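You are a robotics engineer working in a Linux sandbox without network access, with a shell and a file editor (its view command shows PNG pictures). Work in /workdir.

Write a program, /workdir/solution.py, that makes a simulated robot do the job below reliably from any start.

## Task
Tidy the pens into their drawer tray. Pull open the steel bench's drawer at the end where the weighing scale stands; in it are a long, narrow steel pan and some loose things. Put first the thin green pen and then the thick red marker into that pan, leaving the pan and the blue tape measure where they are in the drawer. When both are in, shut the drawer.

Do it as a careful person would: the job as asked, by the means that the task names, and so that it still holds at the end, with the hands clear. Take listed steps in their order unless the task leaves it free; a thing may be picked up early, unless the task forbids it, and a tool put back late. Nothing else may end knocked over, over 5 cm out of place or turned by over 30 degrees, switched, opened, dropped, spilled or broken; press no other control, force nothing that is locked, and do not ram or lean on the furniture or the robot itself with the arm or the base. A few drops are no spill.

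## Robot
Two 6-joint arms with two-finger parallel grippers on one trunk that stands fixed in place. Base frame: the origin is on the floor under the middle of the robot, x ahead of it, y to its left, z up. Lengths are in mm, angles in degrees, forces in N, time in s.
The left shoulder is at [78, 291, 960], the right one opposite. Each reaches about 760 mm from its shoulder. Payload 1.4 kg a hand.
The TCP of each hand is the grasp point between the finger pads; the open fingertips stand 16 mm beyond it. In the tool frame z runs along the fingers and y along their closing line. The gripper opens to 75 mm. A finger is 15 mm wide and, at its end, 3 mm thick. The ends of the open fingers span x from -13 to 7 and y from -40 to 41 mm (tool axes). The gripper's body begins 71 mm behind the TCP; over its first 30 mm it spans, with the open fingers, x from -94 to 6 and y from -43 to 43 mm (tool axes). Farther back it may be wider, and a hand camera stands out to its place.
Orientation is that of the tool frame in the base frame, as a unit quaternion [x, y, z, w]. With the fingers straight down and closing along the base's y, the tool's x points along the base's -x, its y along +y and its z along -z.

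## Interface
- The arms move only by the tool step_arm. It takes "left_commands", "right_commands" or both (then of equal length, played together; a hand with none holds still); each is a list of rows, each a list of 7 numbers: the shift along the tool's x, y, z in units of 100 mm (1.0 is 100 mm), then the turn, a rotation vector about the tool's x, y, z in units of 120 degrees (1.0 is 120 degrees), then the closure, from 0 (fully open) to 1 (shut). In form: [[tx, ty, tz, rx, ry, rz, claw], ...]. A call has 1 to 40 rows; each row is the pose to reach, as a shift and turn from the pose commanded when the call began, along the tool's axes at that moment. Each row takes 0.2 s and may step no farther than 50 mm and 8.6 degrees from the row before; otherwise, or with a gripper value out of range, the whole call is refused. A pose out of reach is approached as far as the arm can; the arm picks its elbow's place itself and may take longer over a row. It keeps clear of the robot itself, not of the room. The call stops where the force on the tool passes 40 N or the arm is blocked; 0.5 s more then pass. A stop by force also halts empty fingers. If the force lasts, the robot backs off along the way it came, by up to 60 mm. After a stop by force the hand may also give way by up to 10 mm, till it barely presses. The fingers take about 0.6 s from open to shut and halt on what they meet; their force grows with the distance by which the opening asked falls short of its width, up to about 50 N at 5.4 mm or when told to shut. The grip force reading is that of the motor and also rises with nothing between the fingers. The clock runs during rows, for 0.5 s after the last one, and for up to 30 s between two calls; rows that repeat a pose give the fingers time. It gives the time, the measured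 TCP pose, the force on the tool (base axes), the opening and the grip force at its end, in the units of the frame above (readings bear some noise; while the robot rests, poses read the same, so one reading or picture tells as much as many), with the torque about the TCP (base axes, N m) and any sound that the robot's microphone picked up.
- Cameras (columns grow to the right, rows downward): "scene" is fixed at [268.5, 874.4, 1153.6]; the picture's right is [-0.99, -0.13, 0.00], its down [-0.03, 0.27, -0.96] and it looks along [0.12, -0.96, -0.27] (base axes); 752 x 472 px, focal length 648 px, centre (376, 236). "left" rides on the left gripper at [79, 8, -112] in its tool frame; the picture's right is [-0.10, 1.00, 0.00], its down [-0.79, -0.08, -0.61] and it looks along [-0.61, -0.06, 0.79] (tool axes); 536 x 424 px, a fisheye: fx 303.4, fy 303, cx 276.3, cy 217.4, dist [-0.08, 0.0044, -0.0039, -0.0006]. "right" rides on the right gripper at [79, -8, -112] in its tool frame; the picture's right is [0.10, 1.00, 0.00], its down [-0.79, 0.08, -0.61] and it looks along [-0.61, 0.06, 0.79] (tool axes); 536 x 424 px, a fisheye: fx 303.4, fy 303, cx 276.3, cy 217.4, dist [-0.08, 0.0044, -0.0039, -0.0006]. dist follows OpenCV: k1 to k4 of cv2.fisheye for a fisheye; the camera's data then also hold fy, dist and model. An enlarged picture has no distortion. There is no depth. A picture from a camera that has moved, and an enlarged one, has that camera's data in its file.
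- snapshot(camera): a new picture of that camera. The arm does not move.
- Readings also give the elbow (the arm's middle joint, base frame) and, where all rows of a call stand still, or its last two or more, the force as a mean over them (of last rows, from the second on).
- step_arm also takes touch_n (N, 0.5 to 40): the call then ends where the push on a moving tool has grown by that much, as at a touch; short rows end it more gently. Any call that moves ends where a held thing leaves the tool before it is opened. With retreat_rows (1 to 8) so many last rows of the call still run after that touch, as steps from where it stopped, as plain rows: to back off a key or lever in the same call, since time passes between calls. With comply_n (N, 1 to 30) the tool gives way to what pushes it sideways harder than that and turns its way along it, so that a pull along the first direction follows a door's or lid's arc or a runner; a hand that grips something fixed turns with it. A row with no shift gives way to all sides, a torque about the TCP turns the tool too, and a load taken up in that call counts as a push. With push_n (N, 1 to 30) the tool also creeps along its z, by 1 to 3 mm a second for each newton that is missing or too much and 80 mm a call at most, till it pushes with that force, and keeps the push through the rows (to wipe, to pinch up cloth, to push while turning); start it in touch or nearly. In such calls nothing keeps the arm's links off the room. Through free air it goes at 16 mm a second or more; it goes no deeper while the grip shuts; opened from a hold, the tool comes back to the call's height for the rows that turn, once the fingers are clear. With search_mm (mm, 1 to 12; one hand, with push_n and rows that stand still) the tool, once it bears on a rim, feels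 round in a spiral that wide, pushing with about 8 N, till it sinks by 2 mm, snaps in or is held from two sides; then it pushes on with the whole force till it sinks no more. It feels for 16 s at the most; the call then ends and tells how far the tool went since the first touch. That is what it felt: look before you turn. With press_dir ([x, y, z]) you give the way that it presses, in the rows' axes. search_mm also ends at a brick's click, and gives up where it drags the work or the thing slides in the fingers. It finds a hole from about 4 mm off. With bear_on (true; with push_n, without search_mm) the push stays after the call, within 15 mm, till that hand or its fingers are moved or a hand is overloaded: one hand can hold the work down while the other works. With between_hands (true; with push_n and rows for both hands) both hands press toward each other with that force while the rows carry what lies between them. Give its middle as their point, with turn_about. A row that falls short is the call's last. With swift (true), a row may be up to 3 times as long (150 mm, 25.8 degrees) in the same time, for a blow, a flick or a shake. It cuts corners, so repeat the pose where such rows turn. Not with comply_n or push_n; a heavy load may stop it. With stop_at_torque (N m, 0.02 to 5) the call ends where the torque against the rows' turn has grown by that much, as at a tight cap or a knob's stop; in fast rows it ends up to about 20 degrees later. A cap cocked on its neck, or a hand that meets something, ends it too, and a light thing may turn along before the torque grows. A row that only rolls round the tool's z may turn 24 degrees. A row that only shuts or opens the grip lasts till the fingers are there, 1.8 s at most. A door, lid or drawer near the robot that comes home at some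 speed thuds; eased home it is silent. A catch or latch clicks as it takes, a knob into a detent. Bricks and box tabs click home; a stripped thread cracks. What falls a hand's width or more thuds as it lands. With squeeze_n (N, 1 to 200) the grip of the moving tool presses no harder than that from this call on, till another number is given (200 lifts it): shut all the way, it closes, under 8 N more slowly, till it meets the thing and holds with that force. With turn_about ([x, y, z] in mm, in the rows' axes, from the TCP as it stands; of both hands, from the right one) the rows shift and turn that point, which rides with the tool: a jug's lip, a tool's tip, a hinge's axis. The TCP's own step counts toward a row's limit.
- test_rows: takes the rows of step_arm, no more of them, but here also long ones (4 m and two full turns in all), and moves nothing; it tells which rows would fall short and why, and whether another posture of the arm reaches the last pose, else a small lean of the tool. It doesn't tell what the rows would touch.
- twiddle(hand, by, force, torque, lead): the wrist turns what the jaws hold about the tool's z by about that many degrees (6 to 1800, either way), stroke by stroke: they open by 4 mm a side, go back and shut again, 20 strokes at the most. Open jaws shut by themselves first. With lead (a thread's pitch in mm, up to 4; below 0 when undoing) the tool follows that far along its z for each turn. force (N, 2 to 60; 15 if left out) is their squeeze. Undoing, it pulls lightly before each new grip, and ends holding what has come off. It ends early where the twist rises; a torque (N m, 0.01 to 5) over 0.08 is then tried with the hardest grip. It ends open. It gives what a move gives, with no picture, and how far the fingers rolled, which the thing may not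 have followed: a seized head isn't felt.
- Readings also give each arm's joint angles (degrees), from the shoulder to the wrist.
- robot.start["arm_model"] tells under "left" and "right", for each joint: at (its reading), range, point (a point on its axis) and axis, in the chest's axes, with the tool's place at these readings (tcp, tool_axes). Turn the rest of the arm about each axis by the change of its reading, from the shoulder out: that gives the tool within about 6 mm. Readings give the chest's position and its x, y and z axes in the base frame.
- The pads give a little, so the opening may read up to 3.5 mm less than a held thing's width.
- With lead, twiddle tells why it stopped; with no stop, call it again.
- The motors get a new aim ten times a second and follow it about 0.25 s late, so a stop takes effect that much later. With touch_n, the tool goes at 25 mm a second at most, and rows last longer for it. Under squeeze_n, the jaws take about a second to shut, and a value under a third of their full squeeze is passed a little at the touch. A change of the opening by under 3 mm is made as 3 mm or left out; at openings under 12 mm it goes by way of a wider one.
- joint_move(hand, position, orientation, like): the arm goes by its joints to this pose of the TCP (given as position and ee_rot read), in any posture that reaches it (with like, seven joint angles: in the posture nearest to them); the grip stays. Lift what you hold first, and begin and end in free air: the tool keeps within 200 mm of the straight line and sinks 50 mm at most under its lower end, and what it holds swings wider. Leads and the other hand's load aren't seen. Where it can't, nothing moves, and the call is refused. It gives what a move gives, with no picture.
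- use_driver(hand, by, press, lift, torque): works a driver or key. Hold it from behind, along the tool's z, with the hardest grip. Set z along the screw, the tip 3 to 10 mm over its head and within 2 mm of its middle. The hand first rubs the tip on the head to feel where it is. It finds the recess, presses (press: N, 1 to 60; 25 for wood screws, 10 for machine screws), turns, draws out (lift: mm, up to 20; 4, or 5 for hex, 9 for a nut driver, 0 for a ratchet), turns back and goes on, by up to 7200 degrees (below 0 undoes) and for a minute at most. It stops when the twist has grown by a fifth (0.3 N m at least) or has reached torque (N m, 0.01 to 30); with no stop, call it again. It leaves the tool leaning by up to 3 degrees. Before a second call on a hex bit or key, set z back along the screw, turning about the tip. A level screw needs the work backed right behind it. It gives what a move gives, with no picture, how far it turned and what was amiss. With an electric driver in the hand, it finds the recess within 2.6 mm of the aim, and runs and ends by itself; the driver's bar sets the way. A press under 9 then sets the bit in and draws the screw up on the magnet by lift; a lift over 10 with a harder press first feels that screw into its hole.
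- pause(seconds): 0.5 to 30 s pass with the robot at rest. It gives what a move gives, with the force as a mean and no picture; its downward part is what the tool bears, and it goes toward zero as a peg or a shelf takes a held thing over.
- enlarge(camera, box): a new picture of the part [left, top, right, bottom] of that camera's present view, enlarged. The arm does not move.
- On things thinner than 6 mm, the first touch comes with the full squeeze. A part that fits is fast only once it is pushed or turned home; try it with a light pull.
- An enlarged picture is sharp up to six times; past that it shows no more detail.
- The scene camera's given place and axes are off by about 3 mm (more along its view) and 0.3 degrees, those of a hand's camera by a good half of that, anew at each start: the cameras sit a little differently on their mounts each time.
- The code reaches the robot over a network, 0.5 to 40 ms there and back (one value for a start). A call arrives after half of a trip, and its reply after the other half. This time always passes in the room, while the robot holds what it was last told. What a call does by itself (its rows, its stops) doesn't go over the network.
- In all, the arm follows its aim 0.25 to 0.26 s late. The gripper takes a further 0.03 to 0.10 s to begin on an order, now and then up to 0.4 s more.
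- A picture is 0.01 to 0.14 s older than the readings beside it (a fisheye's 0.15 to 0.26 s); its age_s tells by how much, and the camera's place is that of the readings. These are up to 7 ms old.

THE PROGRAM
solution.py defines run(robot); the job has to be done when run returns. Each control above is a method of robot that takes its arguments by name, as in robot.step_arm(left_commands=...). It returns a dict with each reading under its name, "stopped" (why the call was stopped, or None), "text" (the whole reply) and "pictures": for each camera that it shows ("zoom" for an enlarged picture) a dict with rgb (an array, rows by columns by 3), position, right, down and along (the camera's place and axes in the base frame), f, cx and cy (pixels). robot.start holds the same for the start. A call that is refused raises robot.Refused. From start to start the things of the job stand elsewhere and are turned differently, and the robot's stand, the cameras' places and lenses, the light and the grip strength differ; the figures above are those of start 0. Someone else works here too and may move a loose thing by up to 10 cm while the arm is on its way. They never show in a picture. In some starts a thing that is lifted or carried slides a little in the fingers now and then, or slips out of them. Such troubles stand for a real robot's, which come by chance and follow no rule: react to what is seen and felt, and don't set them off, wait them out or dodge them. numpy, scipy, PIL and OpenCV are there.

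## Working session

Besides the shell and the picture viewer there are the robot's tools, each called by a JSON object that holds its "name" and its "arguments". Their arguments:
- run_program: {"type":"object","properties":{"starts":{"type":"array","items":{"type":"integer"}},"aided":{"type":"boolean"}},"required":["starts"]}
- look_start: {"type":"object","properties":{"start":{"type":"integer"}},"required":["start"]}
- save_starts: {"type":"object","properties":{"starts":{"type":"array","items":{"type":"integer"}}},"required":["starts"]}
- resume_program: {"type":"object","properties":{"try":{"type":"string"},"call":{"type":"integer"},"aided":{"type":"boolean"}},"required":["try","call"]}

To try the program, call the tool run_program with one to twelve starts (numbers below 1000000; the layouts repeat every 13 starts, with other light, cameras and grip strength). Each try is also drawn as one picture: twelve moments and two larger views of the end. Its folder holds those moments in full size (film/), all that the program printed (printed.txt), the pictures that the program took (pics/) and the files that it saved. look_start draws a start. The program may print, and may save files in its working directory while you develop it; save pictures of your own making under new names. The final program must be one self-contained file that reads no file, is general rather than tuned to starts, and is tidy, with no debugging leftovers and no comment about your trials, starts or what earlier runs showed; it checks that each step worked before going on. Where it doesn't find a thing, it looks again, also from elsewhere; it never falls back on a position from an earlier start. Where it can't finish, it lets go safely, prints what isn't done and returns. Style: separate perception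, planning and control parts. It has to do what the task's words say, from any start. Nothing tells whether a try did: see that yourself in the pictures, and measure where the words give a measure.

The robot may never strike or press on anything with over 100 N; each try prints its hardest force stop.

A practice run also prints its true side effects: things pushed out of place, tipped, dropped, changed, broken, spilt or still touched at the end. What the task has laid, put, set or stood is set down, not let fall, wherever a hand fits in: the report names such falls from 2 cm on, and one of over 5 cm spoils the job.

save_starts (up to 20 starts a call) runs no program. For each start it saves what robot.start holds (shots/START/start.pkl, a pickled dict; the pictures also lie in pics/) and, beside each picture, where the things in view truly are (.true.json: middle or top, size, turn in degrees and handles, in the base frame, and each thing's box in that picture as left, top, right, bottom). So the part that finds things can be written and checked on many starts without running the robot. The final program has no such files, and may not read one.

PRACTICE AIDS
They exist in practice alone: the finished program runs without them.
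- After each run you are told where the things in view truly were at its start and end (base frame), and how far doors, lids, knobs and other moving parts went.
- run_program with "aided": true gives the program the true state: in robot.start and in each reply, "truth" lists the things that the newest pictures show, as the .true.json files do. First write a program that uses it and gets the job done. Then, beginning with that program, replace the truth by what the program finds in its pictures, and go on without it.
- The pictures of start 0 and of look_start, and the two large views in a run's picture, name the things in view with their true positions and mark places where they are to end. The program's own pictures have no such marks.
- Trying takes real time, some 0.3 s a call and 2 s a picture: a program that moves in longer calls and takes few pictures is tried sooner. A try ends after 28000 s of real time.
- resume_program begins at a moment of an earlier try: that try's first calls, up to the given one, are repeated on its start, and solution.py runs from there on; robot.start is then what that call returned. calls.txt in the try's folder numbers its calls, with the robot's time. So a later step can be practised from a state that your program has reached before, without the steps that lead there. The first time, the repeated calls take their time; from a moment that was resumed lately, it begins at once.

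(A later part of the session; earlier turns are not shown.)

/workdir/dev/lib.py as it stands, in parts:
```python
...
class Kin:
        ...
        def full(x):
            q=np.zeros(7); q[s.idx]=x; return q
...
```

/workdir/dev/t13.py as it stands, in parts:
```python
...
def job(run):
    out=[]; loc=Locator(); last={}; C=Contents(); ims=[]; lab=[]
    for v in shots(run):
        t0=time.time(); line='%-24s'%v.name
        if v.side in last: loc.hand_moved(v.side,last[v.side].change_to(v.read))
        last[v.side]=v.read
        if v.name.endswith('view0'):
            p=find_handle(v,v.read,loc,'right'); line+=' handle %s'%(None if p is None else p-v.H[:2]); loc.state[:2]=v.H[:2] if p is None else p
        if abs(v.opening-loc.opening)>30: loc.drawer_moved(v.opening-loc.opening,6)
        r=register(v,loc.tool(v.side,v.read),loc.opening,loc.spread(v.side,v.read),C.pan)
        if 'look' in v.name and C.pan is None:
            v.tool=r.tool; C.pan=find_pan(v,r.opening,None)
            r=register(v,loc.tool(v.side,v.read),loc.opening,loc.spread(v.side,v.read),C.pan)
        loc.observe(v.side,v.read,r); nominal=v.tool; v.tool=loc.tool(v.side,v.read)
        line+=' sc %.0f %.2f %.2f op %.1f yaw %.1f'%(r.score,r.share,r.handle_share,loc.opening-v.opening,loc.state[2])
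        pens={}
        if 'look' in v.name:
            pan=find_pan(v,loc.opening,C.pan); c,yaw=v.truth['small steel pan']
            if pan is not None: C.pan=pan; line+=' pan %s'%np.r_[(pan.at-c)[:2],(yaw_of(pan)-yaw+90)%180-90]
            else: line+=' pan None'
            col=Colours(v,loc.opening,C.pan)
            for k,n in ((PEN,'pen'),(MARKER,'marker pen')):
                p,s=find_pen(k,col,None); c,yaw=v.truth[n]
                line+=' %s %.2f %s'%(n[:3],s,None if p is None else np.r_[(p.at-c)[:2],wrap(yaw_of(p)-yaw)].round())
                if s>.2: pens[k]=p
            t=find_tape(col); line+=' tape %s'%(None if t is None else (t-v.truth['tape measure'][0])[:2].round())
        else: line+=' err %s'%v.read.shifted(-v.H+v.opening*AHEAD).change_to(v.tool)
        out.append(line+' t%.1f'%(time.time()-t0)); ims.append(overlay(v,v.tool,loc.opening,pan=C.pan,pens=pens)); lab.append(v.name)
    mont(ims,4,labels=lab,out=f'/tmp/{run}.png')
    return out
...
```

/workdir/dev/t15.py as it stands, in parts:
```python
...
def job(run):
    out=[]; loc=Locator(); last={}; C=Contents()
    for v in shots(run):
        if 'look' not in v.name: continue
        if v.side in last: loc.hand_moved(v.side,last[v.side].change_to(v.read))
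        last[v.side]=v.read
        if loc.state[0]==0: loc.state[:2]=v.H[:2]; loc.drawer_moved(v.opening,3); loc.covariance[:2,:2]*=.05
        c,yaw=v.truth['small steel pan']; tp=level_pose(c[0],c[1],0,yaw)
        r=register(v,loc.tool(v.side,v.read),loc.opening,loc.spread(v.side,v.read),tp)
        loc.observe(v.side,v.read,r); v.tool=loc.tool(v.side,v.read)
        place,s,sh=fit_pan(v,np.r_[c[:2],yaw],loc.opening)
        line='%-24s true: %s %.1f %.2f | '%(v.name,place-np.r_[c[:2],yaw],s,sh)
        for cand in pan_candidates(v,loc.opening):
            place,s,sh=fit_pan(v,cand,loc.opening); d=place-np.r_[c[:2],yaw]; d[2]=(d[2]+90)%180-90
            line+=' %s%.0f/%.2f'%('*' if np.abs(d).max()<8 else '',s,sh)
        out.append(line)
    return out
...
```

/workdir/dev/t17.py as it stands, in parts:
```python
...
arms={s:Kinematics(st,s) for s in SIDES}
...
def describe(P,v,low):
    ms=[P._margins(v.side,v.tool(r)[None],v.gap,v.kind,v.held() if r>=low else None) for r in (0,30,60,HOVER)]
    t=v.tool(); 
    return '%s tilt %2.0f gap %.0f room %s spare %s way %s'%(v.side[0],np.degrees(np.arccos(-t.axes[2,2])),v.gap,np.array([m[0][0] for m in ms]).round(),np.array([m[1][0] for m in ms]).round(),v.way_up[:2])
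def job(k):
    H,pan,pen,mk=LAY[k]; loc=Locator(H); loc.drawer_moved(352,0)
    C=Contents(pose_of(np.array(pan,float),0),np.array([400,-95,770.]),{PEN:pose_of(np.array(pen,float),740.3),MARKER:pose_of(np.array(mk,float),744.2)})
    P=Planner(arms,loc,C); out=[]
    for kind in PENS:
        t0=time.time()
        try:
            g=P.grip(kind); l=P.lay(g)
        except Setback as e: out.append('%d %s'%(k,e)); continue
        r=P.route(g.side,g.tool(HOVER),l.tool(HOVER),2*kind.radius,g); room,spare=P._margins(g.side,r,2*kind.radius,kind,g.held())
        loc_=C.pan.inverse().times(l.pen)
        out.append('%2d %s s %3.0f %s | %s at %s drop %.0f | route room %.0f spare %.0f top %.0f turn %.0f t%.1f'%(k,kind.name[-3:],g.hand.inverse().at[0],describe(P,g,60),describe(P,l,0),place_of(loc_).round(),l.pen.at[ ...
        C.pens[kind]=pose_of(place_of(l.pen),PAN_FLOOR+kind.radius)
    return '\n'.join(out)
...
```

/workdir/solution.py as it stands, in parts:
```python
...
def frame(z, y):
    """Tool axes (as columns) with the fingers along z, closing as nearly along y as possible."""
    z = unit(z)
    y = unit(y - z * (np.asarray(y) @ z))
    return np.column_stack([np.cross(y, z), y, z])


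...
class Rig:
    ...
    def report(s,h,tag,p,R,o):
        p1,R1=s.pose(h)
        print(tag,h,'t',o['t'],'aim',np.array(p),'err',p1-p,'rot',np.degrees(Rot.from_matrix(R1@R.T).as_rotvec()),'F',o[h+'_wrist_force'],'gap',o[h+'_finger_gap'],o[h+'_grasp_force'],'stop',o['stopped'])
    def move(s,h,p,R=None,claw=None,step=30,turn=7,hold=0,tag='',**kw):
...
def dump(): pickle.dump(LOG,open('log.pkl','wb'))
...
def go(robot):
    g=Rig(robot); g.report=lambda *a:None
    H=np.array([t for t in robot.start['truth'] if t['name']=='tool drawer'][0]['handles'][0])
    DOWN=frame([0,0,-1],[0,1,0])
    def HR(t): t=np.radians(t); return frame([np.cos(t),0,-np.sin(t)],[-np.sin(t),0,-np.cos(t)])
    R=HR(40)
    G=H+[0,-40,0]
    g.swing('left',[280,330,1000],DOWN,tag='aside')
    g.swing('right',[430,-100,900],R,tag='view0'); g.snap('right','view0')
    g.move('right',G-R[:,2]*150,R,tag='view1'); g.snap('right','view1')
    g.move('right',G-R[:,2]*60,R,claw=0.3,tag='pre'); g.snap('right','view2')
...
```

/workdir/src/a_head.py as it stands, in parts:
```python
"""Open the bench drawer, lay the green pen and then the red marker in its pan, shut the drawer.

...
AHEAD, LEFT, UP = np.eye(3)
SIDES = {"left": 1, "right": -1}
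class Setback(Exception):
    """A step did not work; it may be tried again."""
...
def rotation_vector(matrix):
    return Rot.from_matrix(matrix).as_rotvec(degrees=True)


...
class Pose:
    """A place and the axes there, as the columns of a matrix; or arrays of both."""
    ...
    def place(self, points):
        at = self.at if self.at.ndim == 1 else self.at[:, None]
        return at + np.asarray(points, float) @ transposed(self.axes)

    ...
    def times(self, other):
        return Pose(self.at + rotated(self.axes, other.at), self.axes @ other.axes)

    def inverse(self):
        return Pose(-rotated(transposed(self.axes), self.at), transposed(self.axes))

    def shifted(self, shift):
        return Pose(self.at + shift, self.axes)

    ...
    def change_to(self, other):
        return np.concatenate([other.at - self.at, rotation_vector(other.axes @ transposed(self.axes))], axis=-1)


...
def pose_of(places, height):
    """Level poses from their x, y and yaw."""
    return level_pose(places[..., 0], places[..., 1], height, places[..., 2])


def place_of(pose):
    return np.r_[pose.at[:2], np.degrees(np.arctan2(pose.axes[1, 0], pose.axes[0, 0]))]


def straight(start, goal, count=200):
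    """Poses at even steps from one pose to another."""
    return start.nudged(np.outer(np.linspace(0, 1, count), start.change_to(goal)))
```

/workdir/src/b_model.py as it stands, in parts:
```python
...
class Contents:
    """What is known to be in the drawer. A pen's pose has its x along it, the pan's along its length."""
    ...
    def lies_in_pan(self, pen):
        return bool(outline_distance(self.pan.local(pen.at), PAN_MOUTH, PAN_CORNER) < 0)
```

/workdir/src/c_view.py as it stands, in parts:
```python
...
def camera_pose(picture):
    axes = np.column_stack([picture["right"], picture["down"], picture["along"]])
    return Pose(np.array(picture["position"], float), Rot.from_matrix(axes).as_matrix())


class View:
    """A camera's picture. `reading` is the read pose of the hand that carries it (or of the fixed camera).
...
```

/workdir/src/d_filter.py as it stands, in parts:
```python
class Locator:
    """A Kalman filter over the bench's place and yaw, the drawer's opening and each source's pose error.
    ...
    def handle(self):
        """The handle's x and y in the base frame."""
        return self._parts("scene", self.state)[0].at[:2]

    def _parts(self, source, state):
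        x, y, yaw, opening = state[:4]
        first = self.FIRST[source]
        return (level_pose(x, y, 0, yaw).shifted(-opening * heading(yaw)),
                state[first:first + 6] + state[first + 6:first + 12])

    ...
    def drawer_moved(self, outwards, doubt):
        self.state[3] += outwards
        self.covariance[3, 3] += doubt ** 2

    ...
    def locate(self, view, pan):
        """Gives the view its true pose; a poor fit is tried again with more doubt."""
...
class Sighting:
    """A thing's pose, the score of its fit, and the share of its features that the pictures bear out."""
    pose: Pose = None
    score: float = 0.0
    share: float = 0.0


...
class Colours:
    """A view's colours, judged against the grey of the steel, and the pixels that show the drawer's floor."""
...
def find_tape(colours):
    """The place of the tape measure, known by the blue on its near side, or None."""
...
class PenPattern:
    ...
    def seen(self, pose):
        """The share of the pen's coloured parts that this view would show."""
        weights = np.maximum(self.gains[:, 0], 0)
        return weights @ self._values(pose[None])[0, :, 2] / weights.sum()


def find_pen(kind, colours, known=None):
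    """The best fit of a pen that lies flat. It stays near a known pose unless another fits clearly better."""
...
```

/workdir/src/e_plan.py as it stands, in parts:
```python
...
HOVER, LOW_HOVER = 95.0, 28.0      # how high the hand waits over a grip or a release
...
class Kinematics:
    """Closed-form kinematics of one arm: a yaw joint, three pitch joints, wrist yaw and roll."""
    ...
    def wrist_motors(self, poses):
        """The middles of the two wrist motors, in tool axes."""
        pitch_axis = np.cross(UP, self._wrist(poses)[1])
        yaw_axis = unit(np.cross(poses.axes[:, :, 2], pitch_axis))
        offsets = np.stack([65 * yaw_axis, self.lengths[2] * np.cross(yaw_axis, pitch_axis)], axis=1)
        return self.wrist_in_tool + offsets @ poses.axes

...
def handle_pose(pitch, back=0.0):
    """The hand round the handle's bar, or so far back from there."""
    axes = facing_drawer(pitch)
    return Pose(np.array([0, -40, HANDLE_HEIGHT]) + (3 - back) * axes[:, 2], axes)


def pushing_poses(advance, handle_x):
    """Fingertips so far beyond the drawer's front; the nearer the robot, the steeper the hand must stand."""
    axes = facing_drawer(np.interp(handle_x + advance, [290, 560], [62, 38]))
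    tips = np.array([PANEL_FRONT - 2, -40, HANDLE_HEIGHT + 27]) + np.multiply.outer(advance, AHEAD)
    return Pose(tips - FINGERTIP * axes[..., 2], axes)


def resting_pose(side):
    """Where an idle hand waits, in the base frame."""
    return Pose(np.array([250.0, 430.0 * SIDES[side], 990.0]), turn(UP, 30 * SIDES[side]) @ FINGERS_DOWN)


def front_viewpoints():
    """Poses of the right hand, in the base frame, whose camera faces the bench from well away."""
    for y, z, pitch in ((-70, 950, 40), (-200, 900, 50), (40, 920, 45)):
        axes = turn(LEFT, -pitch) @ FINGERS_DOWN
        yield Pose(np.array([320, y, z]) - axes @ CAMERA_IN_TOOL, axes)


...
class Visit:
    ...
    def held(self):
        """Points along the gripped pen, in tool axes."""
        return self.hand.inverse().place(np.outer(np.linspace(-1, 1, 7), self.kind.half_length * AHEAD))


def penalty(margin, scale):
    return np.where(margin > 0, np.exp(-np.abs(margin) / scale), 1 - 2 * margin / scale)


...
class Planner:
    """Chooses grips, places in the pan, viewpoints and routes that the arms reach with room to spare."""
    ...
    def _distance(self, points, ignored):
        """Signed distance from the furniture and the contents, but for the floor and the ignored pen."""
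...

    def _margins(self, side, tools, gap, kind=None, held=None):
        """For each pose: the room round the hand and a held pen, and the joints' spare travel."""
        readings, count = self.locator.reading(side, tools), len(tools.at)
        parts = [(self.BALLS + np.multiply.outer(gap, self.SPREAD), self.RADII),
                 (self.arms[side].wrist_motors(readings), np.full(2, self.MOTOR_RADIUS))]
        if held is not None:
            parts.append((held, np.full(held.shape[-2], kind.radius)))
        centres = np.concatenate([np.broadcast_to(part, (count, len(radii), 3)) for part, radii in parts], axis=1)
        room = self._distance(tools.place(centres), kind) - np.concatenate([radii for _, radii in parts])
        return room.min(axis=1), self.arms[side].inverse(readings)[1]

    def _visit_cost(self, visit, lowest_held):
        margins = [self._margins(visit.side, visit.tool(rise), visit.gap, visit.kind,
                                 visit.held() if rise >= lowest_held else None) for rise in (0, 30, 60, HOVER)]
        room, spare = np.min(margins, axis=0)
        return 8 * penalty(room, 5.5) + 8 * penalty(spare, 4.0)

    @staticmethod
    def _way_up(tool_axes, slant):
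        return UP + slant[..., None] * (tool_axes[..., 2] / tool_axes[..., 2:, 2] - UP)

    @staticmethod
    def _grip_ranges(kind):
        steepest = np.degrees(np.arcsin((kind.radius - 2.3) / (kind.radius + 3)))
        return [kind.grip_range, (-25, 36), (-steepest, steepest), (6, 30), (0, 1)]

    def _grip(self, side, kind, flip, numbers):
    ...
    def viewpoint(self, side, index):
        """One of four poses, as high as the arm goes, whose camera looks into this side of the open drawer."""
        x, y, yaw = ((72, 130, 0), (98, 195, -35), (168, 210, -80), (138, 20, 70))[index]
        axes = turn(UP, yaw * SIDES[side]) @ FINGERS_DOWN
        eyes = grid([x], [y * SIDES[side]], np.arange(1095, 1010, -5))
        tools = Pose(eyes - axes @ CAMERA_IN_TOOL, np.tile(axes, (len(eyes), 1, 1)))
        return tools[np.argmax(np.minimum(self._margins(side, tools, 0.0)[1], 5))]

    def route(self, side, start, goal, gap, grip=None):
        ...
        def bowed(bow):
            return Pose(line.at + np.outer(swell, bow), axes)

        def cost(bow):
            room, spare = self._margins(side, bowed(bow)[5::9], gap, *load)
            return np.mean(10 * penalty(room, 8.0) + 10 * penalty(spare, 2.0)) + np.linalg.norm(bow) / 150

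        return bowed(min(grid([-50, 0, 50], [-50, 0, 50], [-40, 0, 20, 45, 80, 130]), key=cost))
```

```bash
cd /workdir && python - <<'EOF'
s=open('src/e_plan.py').read()
old=s[s.index('    def _margins'):s.index('    @staticmethod\n    def _way_up')]
new='''    def _margins(self, side, tools, gap, kind=None, held=None):
        """For each pose: the room round the fingertips, the rest of the hand and a held pen; the joints' spare."""
        readings = self.locator.reading(side, tools)

        def room(centres, radii):
            return self._distance(tools.place(centres), kind) - radii

        hand = room(self.BALLS + np.multiply.outer(gap, self.SPREAD), self.RADII)
        motors = room(self.arms[side].wrist_motors(readings), self.MOTOR_RADIUS)
        tips = self.BALLS[:, 2] > -10
        return np.array([hand[:, tips].min(axis=1), np.hstack([hand[:, ~tips], motors]).min(axis=1),
                         np.full(len(hand), 100.0) if held is None else room(held, kind.radius).min(axis=1),
                         self.arms[side].inverse(readings)[1]])

    def _visit_cost(self, visit, lowest_held):
        margins = [self._margins(visit.side, visit.tool(rise), visit.gap, visit.kind,
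                                 visit.held() if rise >= lowest_held else None) for rise in (0, 30, 60, HOVER)]
        return [6, 9, 6, 9] @ penalty(np.min(margins, axis=0), np.array([[4.5], [6.0], [5.5], [4.0]]))

'''
s=s.replace(old,new)
s=s.replace("np.outer(np.linspace(-1, 1, 7), self.kind.half_length * AHEAD))","np.outer(np.linspace(-1, 1, 7), reach * AHEAD))")
s=s.replace('''        """Points along the gripped pen, in tool axes."""
''','''        """Points along the gripped pen's middle line, in tool axes."""
        reach = self.kind.half_length - self.kind.radius / 2
''')
s=s.replace("self._margins(side, tools, 0.0)[1], 5)","self._margins(side, tools, 0.0)[-1], 5)")
s=s.replace('''            room, spare = self._margins(side, bowed(bow)[5::9], gap, *load)
            return np.mean(10 * penalty(room, 8.0) + 10 * penalty(spare, 2.0)) + np.linalg.norm(bow) / 150
''','''            margins = self._margins(side, bowed(bow)[5::9], gap, *load)
            return 40 * penalty(margins, np.array([[8.0], [8.0], [8.0], [2.0]])).mean() + np.linalg.norm(bow) / 150
''')
open('src/e_plan.py','w').write(s)
s=open('dev/t17.py').read()
s=s.replace("np.array([m[0][0] for m in ms]).round(),np.array([m[1][0] for m in ms]).round()","np.min(ms,axis=0)[:3,0].round(),np.min(ms,axis=0)[3,0].round()")
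s=s.replace("room,spare=P._margins(g.side,r,2*kind.radius,kind,g.held())","*room,spare=P._margins(g.side,r,2*kind.radius,kind,g.held()); room=np.array(room)")
s=s.replace("g.hand.inverse().at[0]","g.hand.at[0]")
open('dev/t17.py','w').write(s)
EOF
cat > src/f_control.py <<'EOF'
# ======================================================================================
# Control
# ======================================================================================

class Body:
    """The robot's arms, grippers and cameras, in terms of what they read."""

    TURN_PER_ROW, ROWS_PER_CALL, SETTLING_ROWS = 6.0, 24, 2

    def __init__(self, robot):
        self.robot, self.reply = robot, robot.start
        self.closure = {side: 1 - self.gap(side) / FULL_GAP for side in SIDES}

    def reading(self, side):
        return Pose(np.array(self.reply[f"{side}_position"]), Rot.from_quat(self.reply[f"{side}_ee_rot"]).as_matrix())

    def gap(self, side):
        return self.reply[f"{side}_finger_gap"]

    def view(self, source):
        picture = self.robot.snapshot(camera=source)["pictures"][source]
        if source in SIDES:
            return View(source, picture, self.reading(source), self.gap(source))
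        return View(source, picture, camera_pose(picture))

    def _send(self, side, steps, **options):
        rows = np.column_stack([steps, np.full(len(steps), np.clip(self.closure[side], 0, 1))])
        try:
            self.reply = self.robot.step_arm(**{f"{side}_commands": rows.tolist()}, **options)
        except self.robot.Refused as refusal:
            raise Setback(f"a move was refused ({refusal})") from None
        if self.reply["stopped"]:
            raise Setback(f"the {side} arm stopped ({self.reply['stopped']})")

    def set_gap(self, side, gap, **options):
        self.closure[side] = 1 - gap / FULL_GAP
        self._send(side, np.zeros((2, 6)), **options)

    def follow(self, side, path, pace):
        """Moves the aim along closely spaced poses by at most `pace` a row, relative to the first of them.

        Starting from the read pose thus keeps the offset by which the aim holds the soft arm up.
        """
        changes = path[:-1].change_to(path[1:])
        effort = np.cumsum(np.maximum(np.linalg.norm(changes[:, :3], axis=1) / pace,
                                      np.linalg.norm(changes[:, 3:], axis=1) / self.TURN_PER_ROW))
        marks = 1 + np.searchsorted(effort, np.linspace(0, effort[-1], int(effort[-1]) + 2)[1:])
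        marks = np.r_[marks, [marks[-1]] * self.SETTLING_ROWS]
        origin = path[0]
        for chunk in np.array_split(marks, 1 + len(marks) // self.ROWS_PER_CALL):
            steps = origin.inverse().times(path[chunk])
            self._send(side, np.column_stack([steps.at / 100, rotation_vector(steps.axes) / 120]))
            origin = path[chunk[-1]]


class Pilot:
    """Moves the hands and takes pictures in the drawer's frame."""

    def __init__(self, robot):
        self.body, self.contents = Body(robot), Contents()
        self.arms = {side: Kinematics(robot.start, side) for side in SIDES}
        self.locator = Locator([600.0, 0.0])

    @property
    def planner(self):
        return Planner(self.arms, self.locator, self.contents)

    def tool(self, side):
        return self.locator.tool(side, self.body.reading(side))

    def look(self, source):
        """A located view, and how well the furniture fits it."""
        view = self.body.view(source)
        return view, self.locator.locate(view, self.contents.pan)

    def follow(self, side, path, pace):
        self.body.follow(side, self.locator.reading(side, path), pace)

    def shift(self, side, shift, pace):
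        """Moves the aim by this much, and tells how far the hand came."""
        start = self.tool(side)
        self.follow(side, straight(start, start.shifted(shift)), pace)
        return self.tool(side).at - start.at

    def go(self, side, goal, pace=20.0, within=None):
        """Goes straight to a pose; with `within`, makes up for a larger miss."""
        self.follow(side, straight(self.tool(side), goal), pace)
        if within and np.linalg.norm(self.tool(side).change_to(goal)) > within:
            self.follow(side, straight(self.tool(side), goal), pace)

    def travel(self, side, goal, grip=None):
        """Goes to a pose round whatever is in the way."""
        route = self.planner.route(side, self.tool(side), goal, self.body.gap(side), grip)
        self.follow(side, route, 20.0 if grip else 30.0)
        if np.linalg.norm(self.tool(side).at - goal.at) > 25:
            raise Setback(f"the {side} hand did not get where it was sent")

    def travel_in_base(self, side, reading):
        self.travel(side, self.locator.tool(side, reading))

    def rest(self, side):
        if np.linalg.norm(self.body.reading(side).at - resting_pose(side).at) > 30:
            self.travel_in_base(side, resting_pose(side))

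    def make_way_for(self, side):
        self.rest("left" if side == "right" else "right")


EOF
cat > src/g_job.py <<'EOF'
# ======================================================================================
# The job
# ======================================================================================

class DrawerWork:
    """Finds the drawer, pulls it out by its handle and pushes it shut, all with the right hand."""

    SIDE = "right"
    FULL_OPENING, NEAREST_HANDLE = 378.0, 255.0
    HANDLE_GAP = 44.0

    def __init__(self, pilot):
        self.pilot, self.body = pilot, pilot.body

    def find(self):
        self.pilot.make_way_for(self.SIDE)
        self.body.set_gap(self.SIDE, 0.0)
        views = [self.body.view("scene")]
        for reading in front_viewpoints():
            self.pilot.travel_in_base(self.SIDE, reading)
            views.insert(0, self.body.view(self.SIDE))
            locator = find_drawer(views)
            if locator:
                self.pilot.locator = locator
                return
        raise Setback("the drawer is not to be seen")

    def open(self):
        """Pulls with a flat hand while the handle is far, and with a steep one once it is near the robot."""
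        if self.pilot.locator.opening < 20:
            self.find()
        try:
            for _ in range(4):
                handle_x = self.pilot.locator.handle[0]
                way_left = min(self.FULL_OPENING - self.pilot.locator.opening, handle_x - self.NEAREST_HANDLE)
                if way_left < 35:
                    return
                pitch, distance = (40, min(way_left, handle_x - 390)) if handle_x > 470 else (70, way_left)
                self._take_handle(pitch)
                self._pull(distance)
            raise Setback("the drawer does not come out")
        finally:
            self._leave_handle()

    def _at_handle(self):
        return np.linalg.norm(self.pilot.tool(self.SIDE).at - handle_pose(55).at) < 40

    def _take_handle(self, pitch):
        self.body.set_gap(self.SIDE, self.HANDLE_GAP)
        if not self._at_handle():
            self.pilot.travel(self.SIDE, handle_pose(pitch, 110))
            self.pilot.look(self.SIDE)
            self.pilot.go(self.SIDE, handle_pose(pitch, 50))
            if self.pilot.look(self.SIDE)[1].handle_share < 0.35:
                raise Setback("the handle is not where it seemed to be")
        self.pilot.go(self.SIDE, handle_pose(pitch), 10)
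        self.pilot.look(self.SIDE)
        self.pilot.go(self.SIDE, handle_pose(pitch), 10)
        self.body.set_gap(self.SIDE, 0.0, squeeze_n=200)
        if not HANDLE_RADIUS < self.body.gap(self.SIDE) < 3 * HANDLE_RADIUS:
            raise Setback("the fingers missed the handle")

    def _pull(self, distance):
        start, doubt = self.pilot.tool(self.SIDE), 25.0
        try:
            came = -self.pilot.shift(self.SIDE, -distance * AHEAD, 10)[0]
            self.pilot.shift(self.SIDE, np.clip(distance - came, 0, 30) * AHEAD, 8)
            doubt = 3.0 if self.body.gap(self.SIDE) > HANDLE_RADIUS else doubt
        finally:
            self.pilot.locator.drawer_moved(start.at[0] - self.pilot.tool(self.SIDE).at[0], doubt)
        self.body.set_gap(self.SIDE, self.HANDLE_GAP)
        self.pilot.look(self.SIDE)

    def _leave_handle(self):
        self.body.set_gap(self.SIDE, self.HANDLE_GAP)
        if self._at_handle():
            self.pilot.shift(self.SIDE, -35 * self.pilot.tool(self.SIDE).axes[:, 2], 15)
            self.pilot.shift(self.SIDE, 80 * UP, 25)

    def shut(self):
        """Pushes the front with the shut fingertips, the last of the way in small steps till it stands."""
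        locator = self.pilot.locator
        self.pilot.make_way_for(self.SIDE)
        self.body.set_gap(self.SIDE, 0.0)
        ready = pushing_poses(-20.0, locator.handle[0])
        self.pilot.travel(self.SIDE, ready.shifted(-70 * ready.axes[:, 2]))
        self.pilot.look(self.SIDE)
        self.pilot.go(self.SIDE, ready, 15, within=4)
        try:
            self._push(max(locator.opening - 20, 0), 10)
            self.pilot.look(self.SIDE)
            self._push(max(locator.opening - 5, 0), 4)
            at_rest = 0
            for _ in range(10):
                at_rest = at_rest + 1 if self._push(6, 3) < 2.5 else 0
                if at_rest == 2:
                    break
        finally:
            self.pilot.shift(self.SIDE, -80 * AHEAD + 15 * UP, 12)
        locator.drawer_moved(0.0, 6.0)
        self.pilot.look(self.SIDE)
        if at_rest < 2 or locator.opening > 10:
            raise Setback("the drawer is not home")

    def _push(self, distance, pace):
        """Aims the fingertips so far beyond the front, from where they are; tells how far the drawer went."""
        locator = self.pilot.locator

        def advance():
            return self.pilot.tool(self.SIDE).place(FINGERTIP * UP)[0] - pushing_poses(0.0, 0).place(FINGERTIP * UP)[0]

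        before = advance()
        try:
            self.pilot.follow(self.SIDE, pushing_poses(np.linspace(0, distance, 200) + min(before, 0) * np.linspace(1, 0, 200),
                                                       locator.handle[0]), pace)
        finally:
            went = advance() - max(before, 0)
            locator.drawer_moved(-went, 1 + 0.02 * abs(went))
        return went


class PenWork:
    """Finds what is in the open drawer and moves the pens into the pan."""

    SQUEEZE, PRESS = 25.0, 4.0     # PRESS is how far below the floor the soft arm is aimed

    def __init__(self, pilot):
        self.pilot, self.body, self.contents = pilot, pilot.body, pilot.contents
        self.side = "right"
        self.unsure = set(PENS)

    def tidy(self, kinds):
        """Brings the first of these pens that is not in the pan there, till the pictures show all in it."""
        for _ in range(len(kinds) + 2):
            self._survey()
            outside = [kind for kind in kinds if not self.contents.lies_in_pan(self.contents.pens[kind])]
            if not outside:
                return
            self._move_into_pan(outside[0])
        raise Setback("a pen does not stay in the pan")

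    def _use(self, side):
        self.pilot.make_way_for(side)
        self.side = side

    def _note(self, view, kinds):
        """Takes the poses of these pens from a view where it shows them well; gives the sightings."""
        colours, sightings = Colours(view, self.contents.pan), {}
        if self.contents.tape is None:
            self.contents.tape = find_tape(colours)
        for kind in kinds:
            known = self.contents.pens.get(kind)
            sighting = sightings[kind] = find_pen(kind, colours, known)
            if sighting.score > 0.66 or (sighting.score > 0.36 and known is not None and (
                    is_near(sighting.pose, known, 15, 15)
                    or (self.contents.lies_in_pan(known) and self.contents.lies_in_pan(sighting.pose)))):
                self.contents.pens[kind] = sighting.pose
                self.unsure.discard(kind)
        return sightings

    def _survey(self):
        """Looks from one viewpoint after another, as long as the pan or a pen is in doubt."""
        sides = sorted(SIDES, key=lambda side: side != self.side)
        views, sightings = [], []
        for first, side, second in product((0, 2), sides, (0, 1)):
            if self.contents.pan is not None and not self.unsure:
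                return
            self._use(side)
            self.body.set_gap(side, 0.0 if second else FULL_GAP)
            self.pilot.travel(side, self.pilot.planner.viewpoint(side, first + second))
            views.append(self.pilot.look(side)[0])
            pan = find_pan(views, self.contents.pan)
            if len(views) > 1 and pan.score > 24 and pan.share > 0.42:
                self.contents.pan = pan.pose
            if self.contents.pan is not None:
                sightings += [self._note(view, PENS) for view in views[len(sightings):]]
        if self.contents.pan is None:
            raise Setback("the pan is not to be seen")
        for kind in list(self.unsure):
            best = max((seen[kind] for seen in sightings), key=lambda sighting: sighting.score)
            if best.score < 0.35:
                raise Setback(f"the {kind.name} is not to be seen")
            self.contents.pens[kind] = best.pose
            self.unsure.discard(kind)

    def _move_into_pan(self, kind):
        grip = self.pilot.planner.grip(kind)
        self._use(grip.side)
        self.body.set_gap(grip.side, grip.gap)
        self.pilot.travel(grip.side, grip.tool(HOVER))
        self._aim(grip)
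        try:
            self._pick_up(grip)
            self._lay_down(self._carry(grip))
        except Setback:
            self.unsure.add(kind)
            self._put_back(grip)
            raise
        self.unsure.update(PENS)
        self._note(self.pilot.look(grip.side)[0], PENS)
        self.unsure -= {other for other in PENS
                        if other is not kind and not self.contents.lies_in_pan(self.contents.pens[other])}

    def _aim(self, grip):
        """Looks at the pen from above the grip, and moves the grip to where it is seen."""
        kind = grip.kind
        sighting = self._note(self.pilot.look(grip.side)[0], [kind])[kind]
        if sighting.score < 0.36 and sighting.share > 0.6 or not is_near(sighting.pose, self.contents.pens[kind], 15, 15):
            self.unsure.add(kind)
        if kind in self.unsure or not is_near(self.contents.pens[kind], grip.pen, 12, 8):
            raise Setback(f"the {kind.name} is not where it was")
        grip.pen = self.contents.pens[kind]

    def _touch_down(self, visit, press):
        """Lowers the hand the last of the way, and tells how far above its goal it stands."""
        self.pilot.go(visit.side, visit.tool().shifted(-press * UP), 7)
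        above = self.pilot.tool(visit.side).at[2] - visit.tool().at[2]
        if above > 2:
            above += self.pilot.shift(visit.side, -min(above + press / 2, 7) * UP, 4)[2]
        return above

    def _holds(self, grip):
        return self.body.closure[grip.side] == 1 and -4.5 < self.body.gap(grip.side) - 2 * grip.kind.radius < 4

    def _pick_up(self, grip):
        side, name = grip.side, grip.kind.name
        self.pilot.go(side, grip.tool(LOW_HOVER), 15)
        self._aim(grip)
        self.pilot.go(side, grip.tool(LOW_HOVER - 8), 8, within=1.5)
        if self._touch_down(grip, self.PRESS) > grip.kind.radius + 4:
            raise Setback(f"the fingers do not get down beside the {name}")
        self.body.set_gap(side, 0.0, squeeze_n=self.SQUEEZE)
        if not self._holds(grip):
            raise Setback(f"the fingers missed the {name}")
        self.pilot.go(side, grip.tool(HOVER), 12)
        if not self._holds(grip):
            raise Setback(f"the {name} slipped out")

    def _carry(self, grip):
        """Brings the pen over the pan, looking whether that still is where it was; gives the place for it."""
        views, others = [], [kind for kind in PENS if kind is not grip.kind]
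        for _ in range(4):
            lay, pan, pens = self.pilot.planner.lay(grip), self.contents.pan, dict(self.contents.pens)
            self.pilot.travel(grip.side, lay.tool(HOVER), grip)
            if not self._holds(grip):
                raise Setback(f"the {grip.kind.name} slipped out")
            views.append(self.pilot.look(grip.side)[0])
            sighting = find_pan(views, pan)
            if sighting.share > 0.42:
                self.contents.pan = sighting.pose
            self._note(views[-1], others)
            if is_near(self.contents.pan, pan, 10, 5) and all(
                    is_near(self.contents.pens[kind], pens[kind], 10, 10) for kind in others):
                lay.pen = self.contents.pan.times(pan.inverse()).times(lay.pen)
                return lay
        raise Setback("the pan's place is not clear")

    def _lay_down(self, lay):
        try:
            self.pilot.go(lay.side, lay.tool(LOW_HOVER), 12, within=2.5)
            if self._touch_down(lay, self.PRESS / 2) > 14:
                raise Setback(f"the {lay.kind.name} does not get down into the pan")
            self.contents.pens[lay.kind] = pose_of(place_of(lay.pen), PAN_FLOOR + lay.kind.radius)
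            self.body.set_gap(lay.side, lay.gap)
        finally:
            self.pilot.go(lay.side, lay.tool(HOVER), 12)

    def _put_back(self, grip):
        """After a setback: lays a pen that is still held where it came from, and brings the hand up."""
        if self._holds(grip):
            if not is_near(self.pilot.tool(grip.side), grip.tool(HOVER / 2), HOVER, 15):
                self.pilot.travel(grip.side, grip.tool(HOVER), grip)
            self.pilot.go(grip.side, grip.tool(), 10)
        self.body.set_gap(grip.side, grip.gap)
        if is_near(self.pilot.tool(grip.side), grip.tool(HOVER / 2), HOVER, 15):
            self.pilot.go(grip.side, grip.tool(HOVER), 12)


def succeeds(step, attempts):
    for _ in range(attempts):
        try:
            step()
            return True
        except Setback as setback:
            print(f"Setback: {setback}")
    return False


def run(robot):
    pilot = Pilot(robot)
    drawer, pens = DrawerWork(pilot), PenWork(pilot)
    steps = [("open the drawer", drawer.open, 4),
             ("put the green pen in the pan", lambda: pens.tidy([PEN]), 8),
             ("put the red marker in the pan", lambda: pens.tidy([PEN, MARKER]), 8),
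             ("shut the drawer", drawer.shut, 3)]
    while steps and succeeds(*steps[0][1:]):
        steps.pop(0)
    for side in SIDES:
        succeeds(lambda: pilot.rest(side), 2)
    print("Not done: " + "; ".join(name for name, *_ in steps) if steps else "Done.")
EOF
python - <<'EOF'
s=open('/workdir/src/a_head.py').read()
s=s.replace('''def straight(''','''def is_near(first, second, distance, degrees):
    change = first.change_to(second)
    return np.linalg.norm(change[:3]) < distance and np.linalg.norm(change[3:]) < degrees


def straight(''')
open('/workdir/src/a_head.py','w').write(s)
EOF
cat > dev/tail.py <<'EOF'


# ---- development logging (not part of the final program) ----
import pickle as _pickle
np.set_printoptions(precision=1, suppress=True, linewidth=220)
_LOG, _LOOKS, _S = [], [], {}
class _Proxy:
    def __init__(s, r): s.r = r; s.start = r.start; s.Refused = r.Refused; _LOG.append(('start', r.start)); s.note(r.start)
    def note(s, o):
        for t in o.get('truth') or []: _S[t['name']] = t
    def __getattr__(s, n):
        def f(**kw):
            o = getattr(s.r, n)(**kw); _LOG.append((n + ':' + str(len(_LOG)), o)); s.note(o)
            odd = [k for k in o if 'reach' in k or 'sound' in k]
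            if odd or o.get('stopped'): print('   !', len(_LOG) - 1, o.get('stopped'), [(k, o[k]) for k in odd])
            return o
        return f
def _true(name):
    if name not in _S or 'tool drawer' not in _S: return None
    t = _S[name]; return np.r_[(np.array(t['centre']) - _S['tool drawer']['handles'][0])[:2], t['yaw']]
def _wrap(cls, name, after):
    old = getattr(cls, name)
    def new(*a, **k):
        r = old(*a, **k); after(r, *a, **k); return r
    setattr(cls, name, new)
def _looked(r, p, source):
    v, f = r; d = _S.get('tool drawer'); err = p.locator._parts(source, p.locator.state)[1]
    print('%3d look %s sc %.0f %.2f %.2f op %.1f (true %s) yaw %.1f err %s at %s' % (len(_LOG) - 1, source, f.score, f.share, f.handle_share, p.locator.opening, d and d['now'], p.locator.state[2], err, v.tool.at))
    _LOOKS.append(dict(call=len(_LOG) - 1, source=source, reading=(v.reading.at, v.reading.axes), tool=(v.tool.at, v.tool.axes), opening=v.opening, gap=p.body.gap(source) if source in SIDES else None,
                       pan=p.contents.pan and place_of(p.contents.pan), pens={}))
def _noted(r, w, view, kinds):
    for k, s in r.items():
        t = _true('pen' if k is PEN else 'marker pen')
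        print('      %s %.2f seen %.2f %s true %s%s' % (k.name, s.score, s.share, s.pose and place_of(s.pose), t, ' unsure' if k in w.unsure else ''))
        for l in _LOOKS:
            if np.allclose(l['tool'][0], view.tool.at) and s.pose: l['pens'][k.name] = place_of(s.pose); l['pan'] = place_of(w.contents.pan)
def _moved(r, p, side, path, pace):
    o = p.body.reply
    print('%3d   move %s t %.0f to %s miss %s F %s gap %.1f' % (len(_LOG) - 1, side, o['t'], path.at[-1], path[-1].change_to(p.tool(side)), np.array(o[side + '_wrist_force']), p.body.gap(side)))
def _planned(v, P, *a):
    m = np.min([P._margins(v.side, v.tool(r)[None], v.gap, v.kind, v.held() if r >= 60 else None) for r in (0, 30, 60, HOVER)], axis=0)[:, 0]
    print('    plan %s %s pen %s along %.0f z %s gap %.0f margins %s' % (v.side, v.kind.name, place_of(v.pen), v.hand.at[0], (100 * v.hand.axes[:, 2]).round(), v.gap, m))
_wrap(Pilot, 'look', _looked); _wrap(PenWork, '_note', _noted); _wrap(Pilot, 'follow', _moved)
_wrap(Planner, 'grip', _planned); _wrap(Planner, 'lay', _planned)
_wrap(Body, 'set_gap', lambda r, b, side, gap, **k: print('%3d   gap %s %.0f -> %.1f force %.0f' % (len(_LOG) - 1, side, gap, b.gap(side), b.reply[side + '_grasp_force'])))
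_find_pan, _find_drawer, _run = find_pan, find_drawer, run
def find_pan(views, known=None):
    s = _find_pan(views, known); print('      pan %.0f %.2f %s true %s' % (s.score, s.share, place_of(s.pose), _true('small steel pan'))); return s
def find_drawer(views):
    l = _find_drawer(views); d = _S.get('tool drawer'); print('    drawer', l and l.handle, 'true', d and d['handles'][0]); return l
def run(robot):
    try: _run(_Proxy(robot))
    finally: _pickle.dump(_LOG, open('log.pkl', 'wb')); _pickle.dump(_LOOKS, open('looks.pkl', 'wb'))
EOF
cat > dev/build.sh <<'EOF'
#!/bin/sh
cd /workdir; if [ "$1" = final ]; then cat src/*.py > solution.py; else cat src/*.py dev/tail.py > solution.py; fi
python -c "import ast;ast.parse(open('solution.py').read())" && wc -l solution.py
EOF
chmod +x dev/build.sh; dev/build.sh; python dev/t17.py | tail -26
```

```text
1660 solution.py
 0 pen s -13 l tilt 12 gap 35 room [56. 30. 29.] spare 27.0 way [0. 0.] | l tilt 19 gap 21 room [22. 27. 29.] spare 18.0 way [-0.2  0.2] at [-5. 20. -1.] drop 3 | route room 45 spare 14 top 870 turn 157 t4.6
 0 ker s   4 l tilt 17 gap 40 room [36. 14. 20.] spare 24.0 way [0.1 0.1] | l tilt 14 gap 28 room [13. 15. 18.] spare 13.0 way [-0.1  0.2] at [-14. -12.  -5.] drop 6 | route room 29 spare 14 top 858 turn 35 t4.8
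 1 pen s  20 l tilt 24 gap 27 room [11.  7. 13.] spare 12.0 way [-0.3 -0.2] | l tilt 30 gap 21 room [25. 16. 17.] spare 13.0 way [-0.2  0.1] at [-18.  22. -10.] drop 5 | route room 20 spare 12 top 857 turn 68 t5.0
 1 ker s  18 r tilt 24 gap 34 room [18.  8. 22.] spare 11.0 way [ 0.2 -0.4] | r tilt 20 gap 28 room [16. 19. 24.] spare 17.0 way [0. 0.] at [-13. -14.  -8.] drop 3 | route room 35 spare 11 top 872 turn 8 t4.7
 2 pen s -15 r tilt 20 gap 35 room [58. 17. 42.] spare 5.0 way [-0.1 -0.2] | r tilt 22 gap 21 room [20. 21. 28.] spare 17.0 way [-0.3 -0.2] at [  2.  23. 180.] drop 2 | route room 42 spare 8 top 870 turn 43 t5.5
 2 ker s  20 r tilt 31 gap 24 room [-0.  2. 12.] spare 8.0 way [ 0.2 -0.2] | r tilt 23 gap 28 room [12. 14. 17.] spare 17.0 way [-0.2 -0.4] at [-15.  -4.   4.] drop 6 | route room 20 spare 8 top 860 turn 36 t5.2
 3 pen s   3 r tilt 16 gap 38 room [48. 26. 68.] spare 16.0 way [-0.2 -0. ] | r tilt 17 gap 21 room [24. 28. 32.] spare 43.0 way [-0.1 -0. ] at [   1.   18. -179.] drop 1 | route room 33 spare 16 top 851 turn 6 t5.1
 3 ker s -27 r tilt 34 gap 44 room [39.  7.  6.] spare 7.0 way [ 0.1 -0.5] | r tilt 15 gap 28 room [17. 15. 13.] spare 19.0 way [-0.  -0.2] at [ -23.   -5. -179.] drop 8 | route room 10 spare 10 top 880 turn 27 t5.0
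 4 pen s  36 l tilt 26 gap 28 room [39. 14. 27.] spare 19.0 way [-0.1 -0.1] | l tilt 32 gap 21 room [19. 22. 27.] spare 16.0 way [-0.1  0.1] at [ -8.  22. 178.] drop 4 | route room 30 spare 15 top 853 turn 113 t5.1
 4 ker s -32 r tilt 23 gap 27 room [33. 14. 21.] spare 12.0 way [ 0.1 -0.2] | r tilt 19 gap 28 room [19. 17. 17.] spare 12.0 way [0. 0.] at [ 15. -12.   7.] drop 5 | route room 37 spare 6 top 898 turn 180 t4.7
 5 pen s -19 l tilt 22 gap 40 room [65. 45. 63.] spare 21.0 way [-0.2  0.1] | l tilt 27 gap 21 room [23. 20. 21.] spare 17.0 way [-0.1  0.1] at [-15.  19.  -3.] drop 3 | route room 34 spare 19 top 852 turn 75 t5.1
 5 ker s -25 r tilt 23 gap 36 room [36. 15. 25.] spare 14.0 way [ 0.1 -0.1] | r tilt 19 gap 28 room [18. 21. 19.] spare 29.0 way [ 0.1 -0.1] at [ -18.  -22. -173.] drop 4 | route room 28 spare 14 top 856 turn 10 t5.0
 6 pen s   1 r tilt 19 gap 36 room [95. 40. 57.] spare 10.0 way [-0.2 -0.1] | r tilt 12 gap 21 room [25. 28. 32.] spare 33.0 way [-0.1 -0.2] at [-2. 17. -1.] drop 0 | route room 32 spare 14 top 850 turn 53 t4.9
 6 ker s  14 r tilt 15 gap 32 room [16. 13. 16.] spare 9.0 way [ 0.2 -0.1] | r tilt  8 gap 28 room [17. 22. 18.] spare 11.0 way [0. 0.] at [-19. -20.   9.] drop 7 | route room 24 spare 9 top 859 turn 83 t4.9
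 7 pen s -21 r tilt 31 gap 39 room [58. 19. 65.] spare 8.0 way [-0.1 -0.1] | r tilt 25 gap 21 room [31. 16. 14.] spare 26.0 way [-0.   0.1] at [-23.  18. 163.] drop 7 | route room 36 spare 8 top 859 turn 35 t4.8
 7 ker s  13 r tilt 10 gap 35 room [24. 13. 20.] spare 9.0 way [ 0. -0.] | r tilt 18 gap 28 room [14. 23. 15.] spare 12.0 way [-0.  -0.3] at [ 21. -26. 174.] drop 8 | route room 22 spare 9 top 858 turn 73 t4.8
 8 pen s -18 l tilt 19 gap 40 room [68. 15. 25.] spare 14.0 way [-0.1 -0.2] | l tilt 26 gap 21 room [21. 21. 25.] spare 17.0 way [-0.2  0.2] at [-10.  20.  -3.] drop 3 | route room 31 spare 8 top 852 turn 163 t4.8
 8 ker s -25 r tilt 20 gap 31 room [36. 13. 29.] spare 12.0 way [ 0.1 -0.3] | r tilt 20 gap 28 room [18. 21. 17.] spare 11.0 way [0. 0.] at [ 12. -15.   7.] drop 2 | route room 41 spare 9 top 896 turn 176 t5.1
 9 pen s -18 r tilt 29 gap 38 room [79. 32. 30.] spare 10.0 way [-0.2 -0.2] | r tilt 22 gap 21 room [28. 20. 34.] spare 54.0 way [-0.1 -0. ] at [   0.   15. -180.] drop 4 | route room 34 spare 16 top 856 turn 71 t4.8
 9 ker s -32 r tilt  7 gap 32 room [27. 14. 10.] spare 7.0 way [0.1 0. ] | r tilt 10 gap 28 room [18. 20. 18.] spare 17.0 way [-0.1 -0.1] at [ 18. -23.  -6.] drop 8 | route room 13 spare 8 top 861 turn 78 t4.9
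10 pen s  21 r tilt 26 gap 37 room [47. 24. 69.] spare 12.0 way [-0.2 -0. ] | r tilt 20 gap 21 room [28. 22. 26.] spare 16.0 way [-0.  0.] at [  -7.   17. -173.] drop 3 | route room 43 spare 13 top 872 turn 68 t5.2
10 ker s  -1 r tilt 32 gap 38 room [40.  8. 33.] spare 6.0 way [ 0.1 -0.6] | r tilt 22 gap 28 room [16. 18. 24.] spare 15.0 way [0. 0.] at [  10.  -16. -173.] drop 2 | route room 23 spare 7 top 873 turn 143 t5.0
11 pen s  36 l tilt 26 gap 28 room [38. 17. 23.] spare 19.0 way [-0.1 -0.1] | l tilt 39 gap 21 room [19. 17. 21.] spare 11.0 way [-0.2  0.1] at [-13.  21. 175.] drop 7 | route room 26 spare 11 top 853 turn 121 t5.2
11 ker s -21 r tilt 25 gap 45 room [57. 25. 26.] spare 17.0 way [-0.2 -0.1] | r tilt 14 gap 28 room [13. 15. 21.] spare 15.0 way [-0.2  0.2] at [ -9. -11.  -5.] drop 2 | route room 30 spare 8 top 856 turn 157 t4.9
12 pen s -19 l tilt 23 gap 30 room [67. 15. 37.] spare 27.0 way [-0.2 -0.2] | l tilt 31 gap 21 room [22. 20. 17.] spare 15.0 way [-0.1  0.1] at [ 18. -19. 174.] drop 4 | route room 40 spare 12 top 871 turn 124 t5.0
12 ker s  -7 r tilt 21 gap 40 room [51. 20. 45.] spare 16.0 way [ 0.  -0.4] | r tilt 18 gap 28 room [16. 20. 24.] spare 17.0 way [0. 0.] at [  6.  18. 175.] drop 1 | route room 35 spare 16 top 871 turn 136 t4.7
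```

{"name": "run_program", "arguments": {"starts": [0], "aided": true}}

```text
start 0: the program ran to its end; ended at 329 s after 213 calls; force stops 0; side effects: none; picture: runs/008_start0/film.png
truly, at the start (base frame, mm): tool drawer middle [816.0, 0.0, 771.0], slid to 0.0 (shut 0.0, open 380.0)
truly, at the end (base frame, mm): tool drawer middle [816.0, 0.0, 771.0], slid to -0.0 (shut 0.0, open 380.0); pen middle [806.0, -95.0, 743.0], turned -91.0 degrees; small steel pan middle [790.0, -100.0, 767.0], turned -90.0 degrees; marker pen middle [775.0, -78.0, 748.0], turned -92.0 degrees
truly, parts that move: tool drawer slides from 0 (shut) to 380 (open) mm: 0 at the start, 0 to 347 on the way, -0 at the end; bucket handle turns from 93 (shut) to -93 (open) degrees: 93 at the start, 93 to 93 on the way, 93 at the end
286 to [152.7 -90.5 760.5] miss [-2.6  3.6  1.1  0.8  0.5  0.2] F [-4.3  6.8  1.6] gap 16.0
195   gap left 28 -> 28.1 force 0
196   move left t 290 to [147.  -69.9 857.5] miss [ -4.3  -0.5 -17.6   1.2   1.1   0.6] F [-3.2  1.3 -2.6] gap 28.1
197 look left sc 27 0.76 0.00 op 352.6 (true 347.0) yaw 0.1 err [ 8.1  6.2 -9.6  4.   2.8 -0.2] at [141.  -70.6 838.1]
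      green pen 0.95 seen 1.00 [ 182.5 -101.5  -89.7] true [180. -95. -91.]
      red marker 0.85 seen 1.00 [150.5 -84.9 -90.7] true [149. -78. -92.]
198   move left t 296 to [-19.2 448.  980.4] miss [ 3.8  2.5 -2.1 -1.  -0.7 -0.6] F [-2.7 -1.3 -2.3] gap 28.1
199   gap right 0 -> 0.0 force 38
200   move right t 302 to [-19.4 -40.  892.9] miss [-2.6 -3.5  3.7 -0.2  0.1 -0.3] F [ 0.3 -4.1 -0.8] gap 0.0
201 look right sc 39 0.73 0.36 op 345.1 (true 347.0) yaw 0.1 err [-8.9  3.6 -9.   4.4 -1.6 -1.3] at [-50.5 -33.2 901.3]
202   move right t 305 to [ 13.5 -40.  831.1] miss [ 2.8  7.   5.2  1.  -0.7  0.6] F [-1.9  1.1  2.7] gap 0.0
203   move right t 306 to [ 13.5 -40.  831.1] miss [-0.2 -0.1 -1.3 -0.3 -0.2  0.3] F [-1.9  0.4  1.2] gap 0.0
205   move right t 315 to [353.5 -40.  826.9] miss [-46.5  -1.4 -32.9  -6.1   9.5   0.9] F [-22.2  -4.2   6. ] gap 0.0
206 look right sc 41 0.73 0.42 op 64.3 (true 64.7) yaw 0.2 err [ 0.1 -4.5 -1.9  3.2 -1.3 -0.3] at [ 35.7 -50.8 801. ]
   ! 207 None [('right hand out of reach, approached as far as the arm can', 'row 14 (row 14: the arm is stretched; short by 3.0 mm and 0.0 degrees)')]
207   move right t 318 to [ 87.7 -40.  826.9] miss [ -3.7  -3.8 -13.5  -8.8  10.8   1.2] F [-20.6   1.    8.6] gap 0.0
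   ! 208 None [('right hand out of reach, approached as far as the arm can', 'row 2 (row 2: the arm is stretched; short by 4.0 mm and 0.0 degrees)')]
208   move right t 319 to [ 34.4 -40.  826.9] miss [  1.5  -3.7 -13.4  -8.8  10.6   1.4] F [-18.9   1.7   9.3] gap 0.0
   ! 209 None [('right hand out of reach, approached as far as the arm can', 'row 3 (row 3: the arm is stretched; short by 4.0 mm and 0.0 degrees)')]
209   move right t 320 to [ 34.4 -40.  826.9] miss [  1.1  -5.  -13.9  -8.9  11.2   1.4] F [-18.1   3.7   9.6] gap 0.0
210   move right t 323 to [-44. -45. 828.] miss [ 51.4 -12.2  -8.8   6.5 -10.   -0. ] F [ 4.7  3.  -0.8] gap 0.0
211 look right sc 34 0.78 0.57 op 2.8 (true -0.0) yaw 0.3 err [-4.1 -5.6  4.8  3.  -2.7 -0.4] at [-11.3 -58.6 825.9]
213   move right t 329 to [-383.4 -423.9  994.8] miss [-5.4  3.  -0.5  0.3 -1.  -0.4] F [-2.8  3.2 -2.3] gap 0.0
Done.
```

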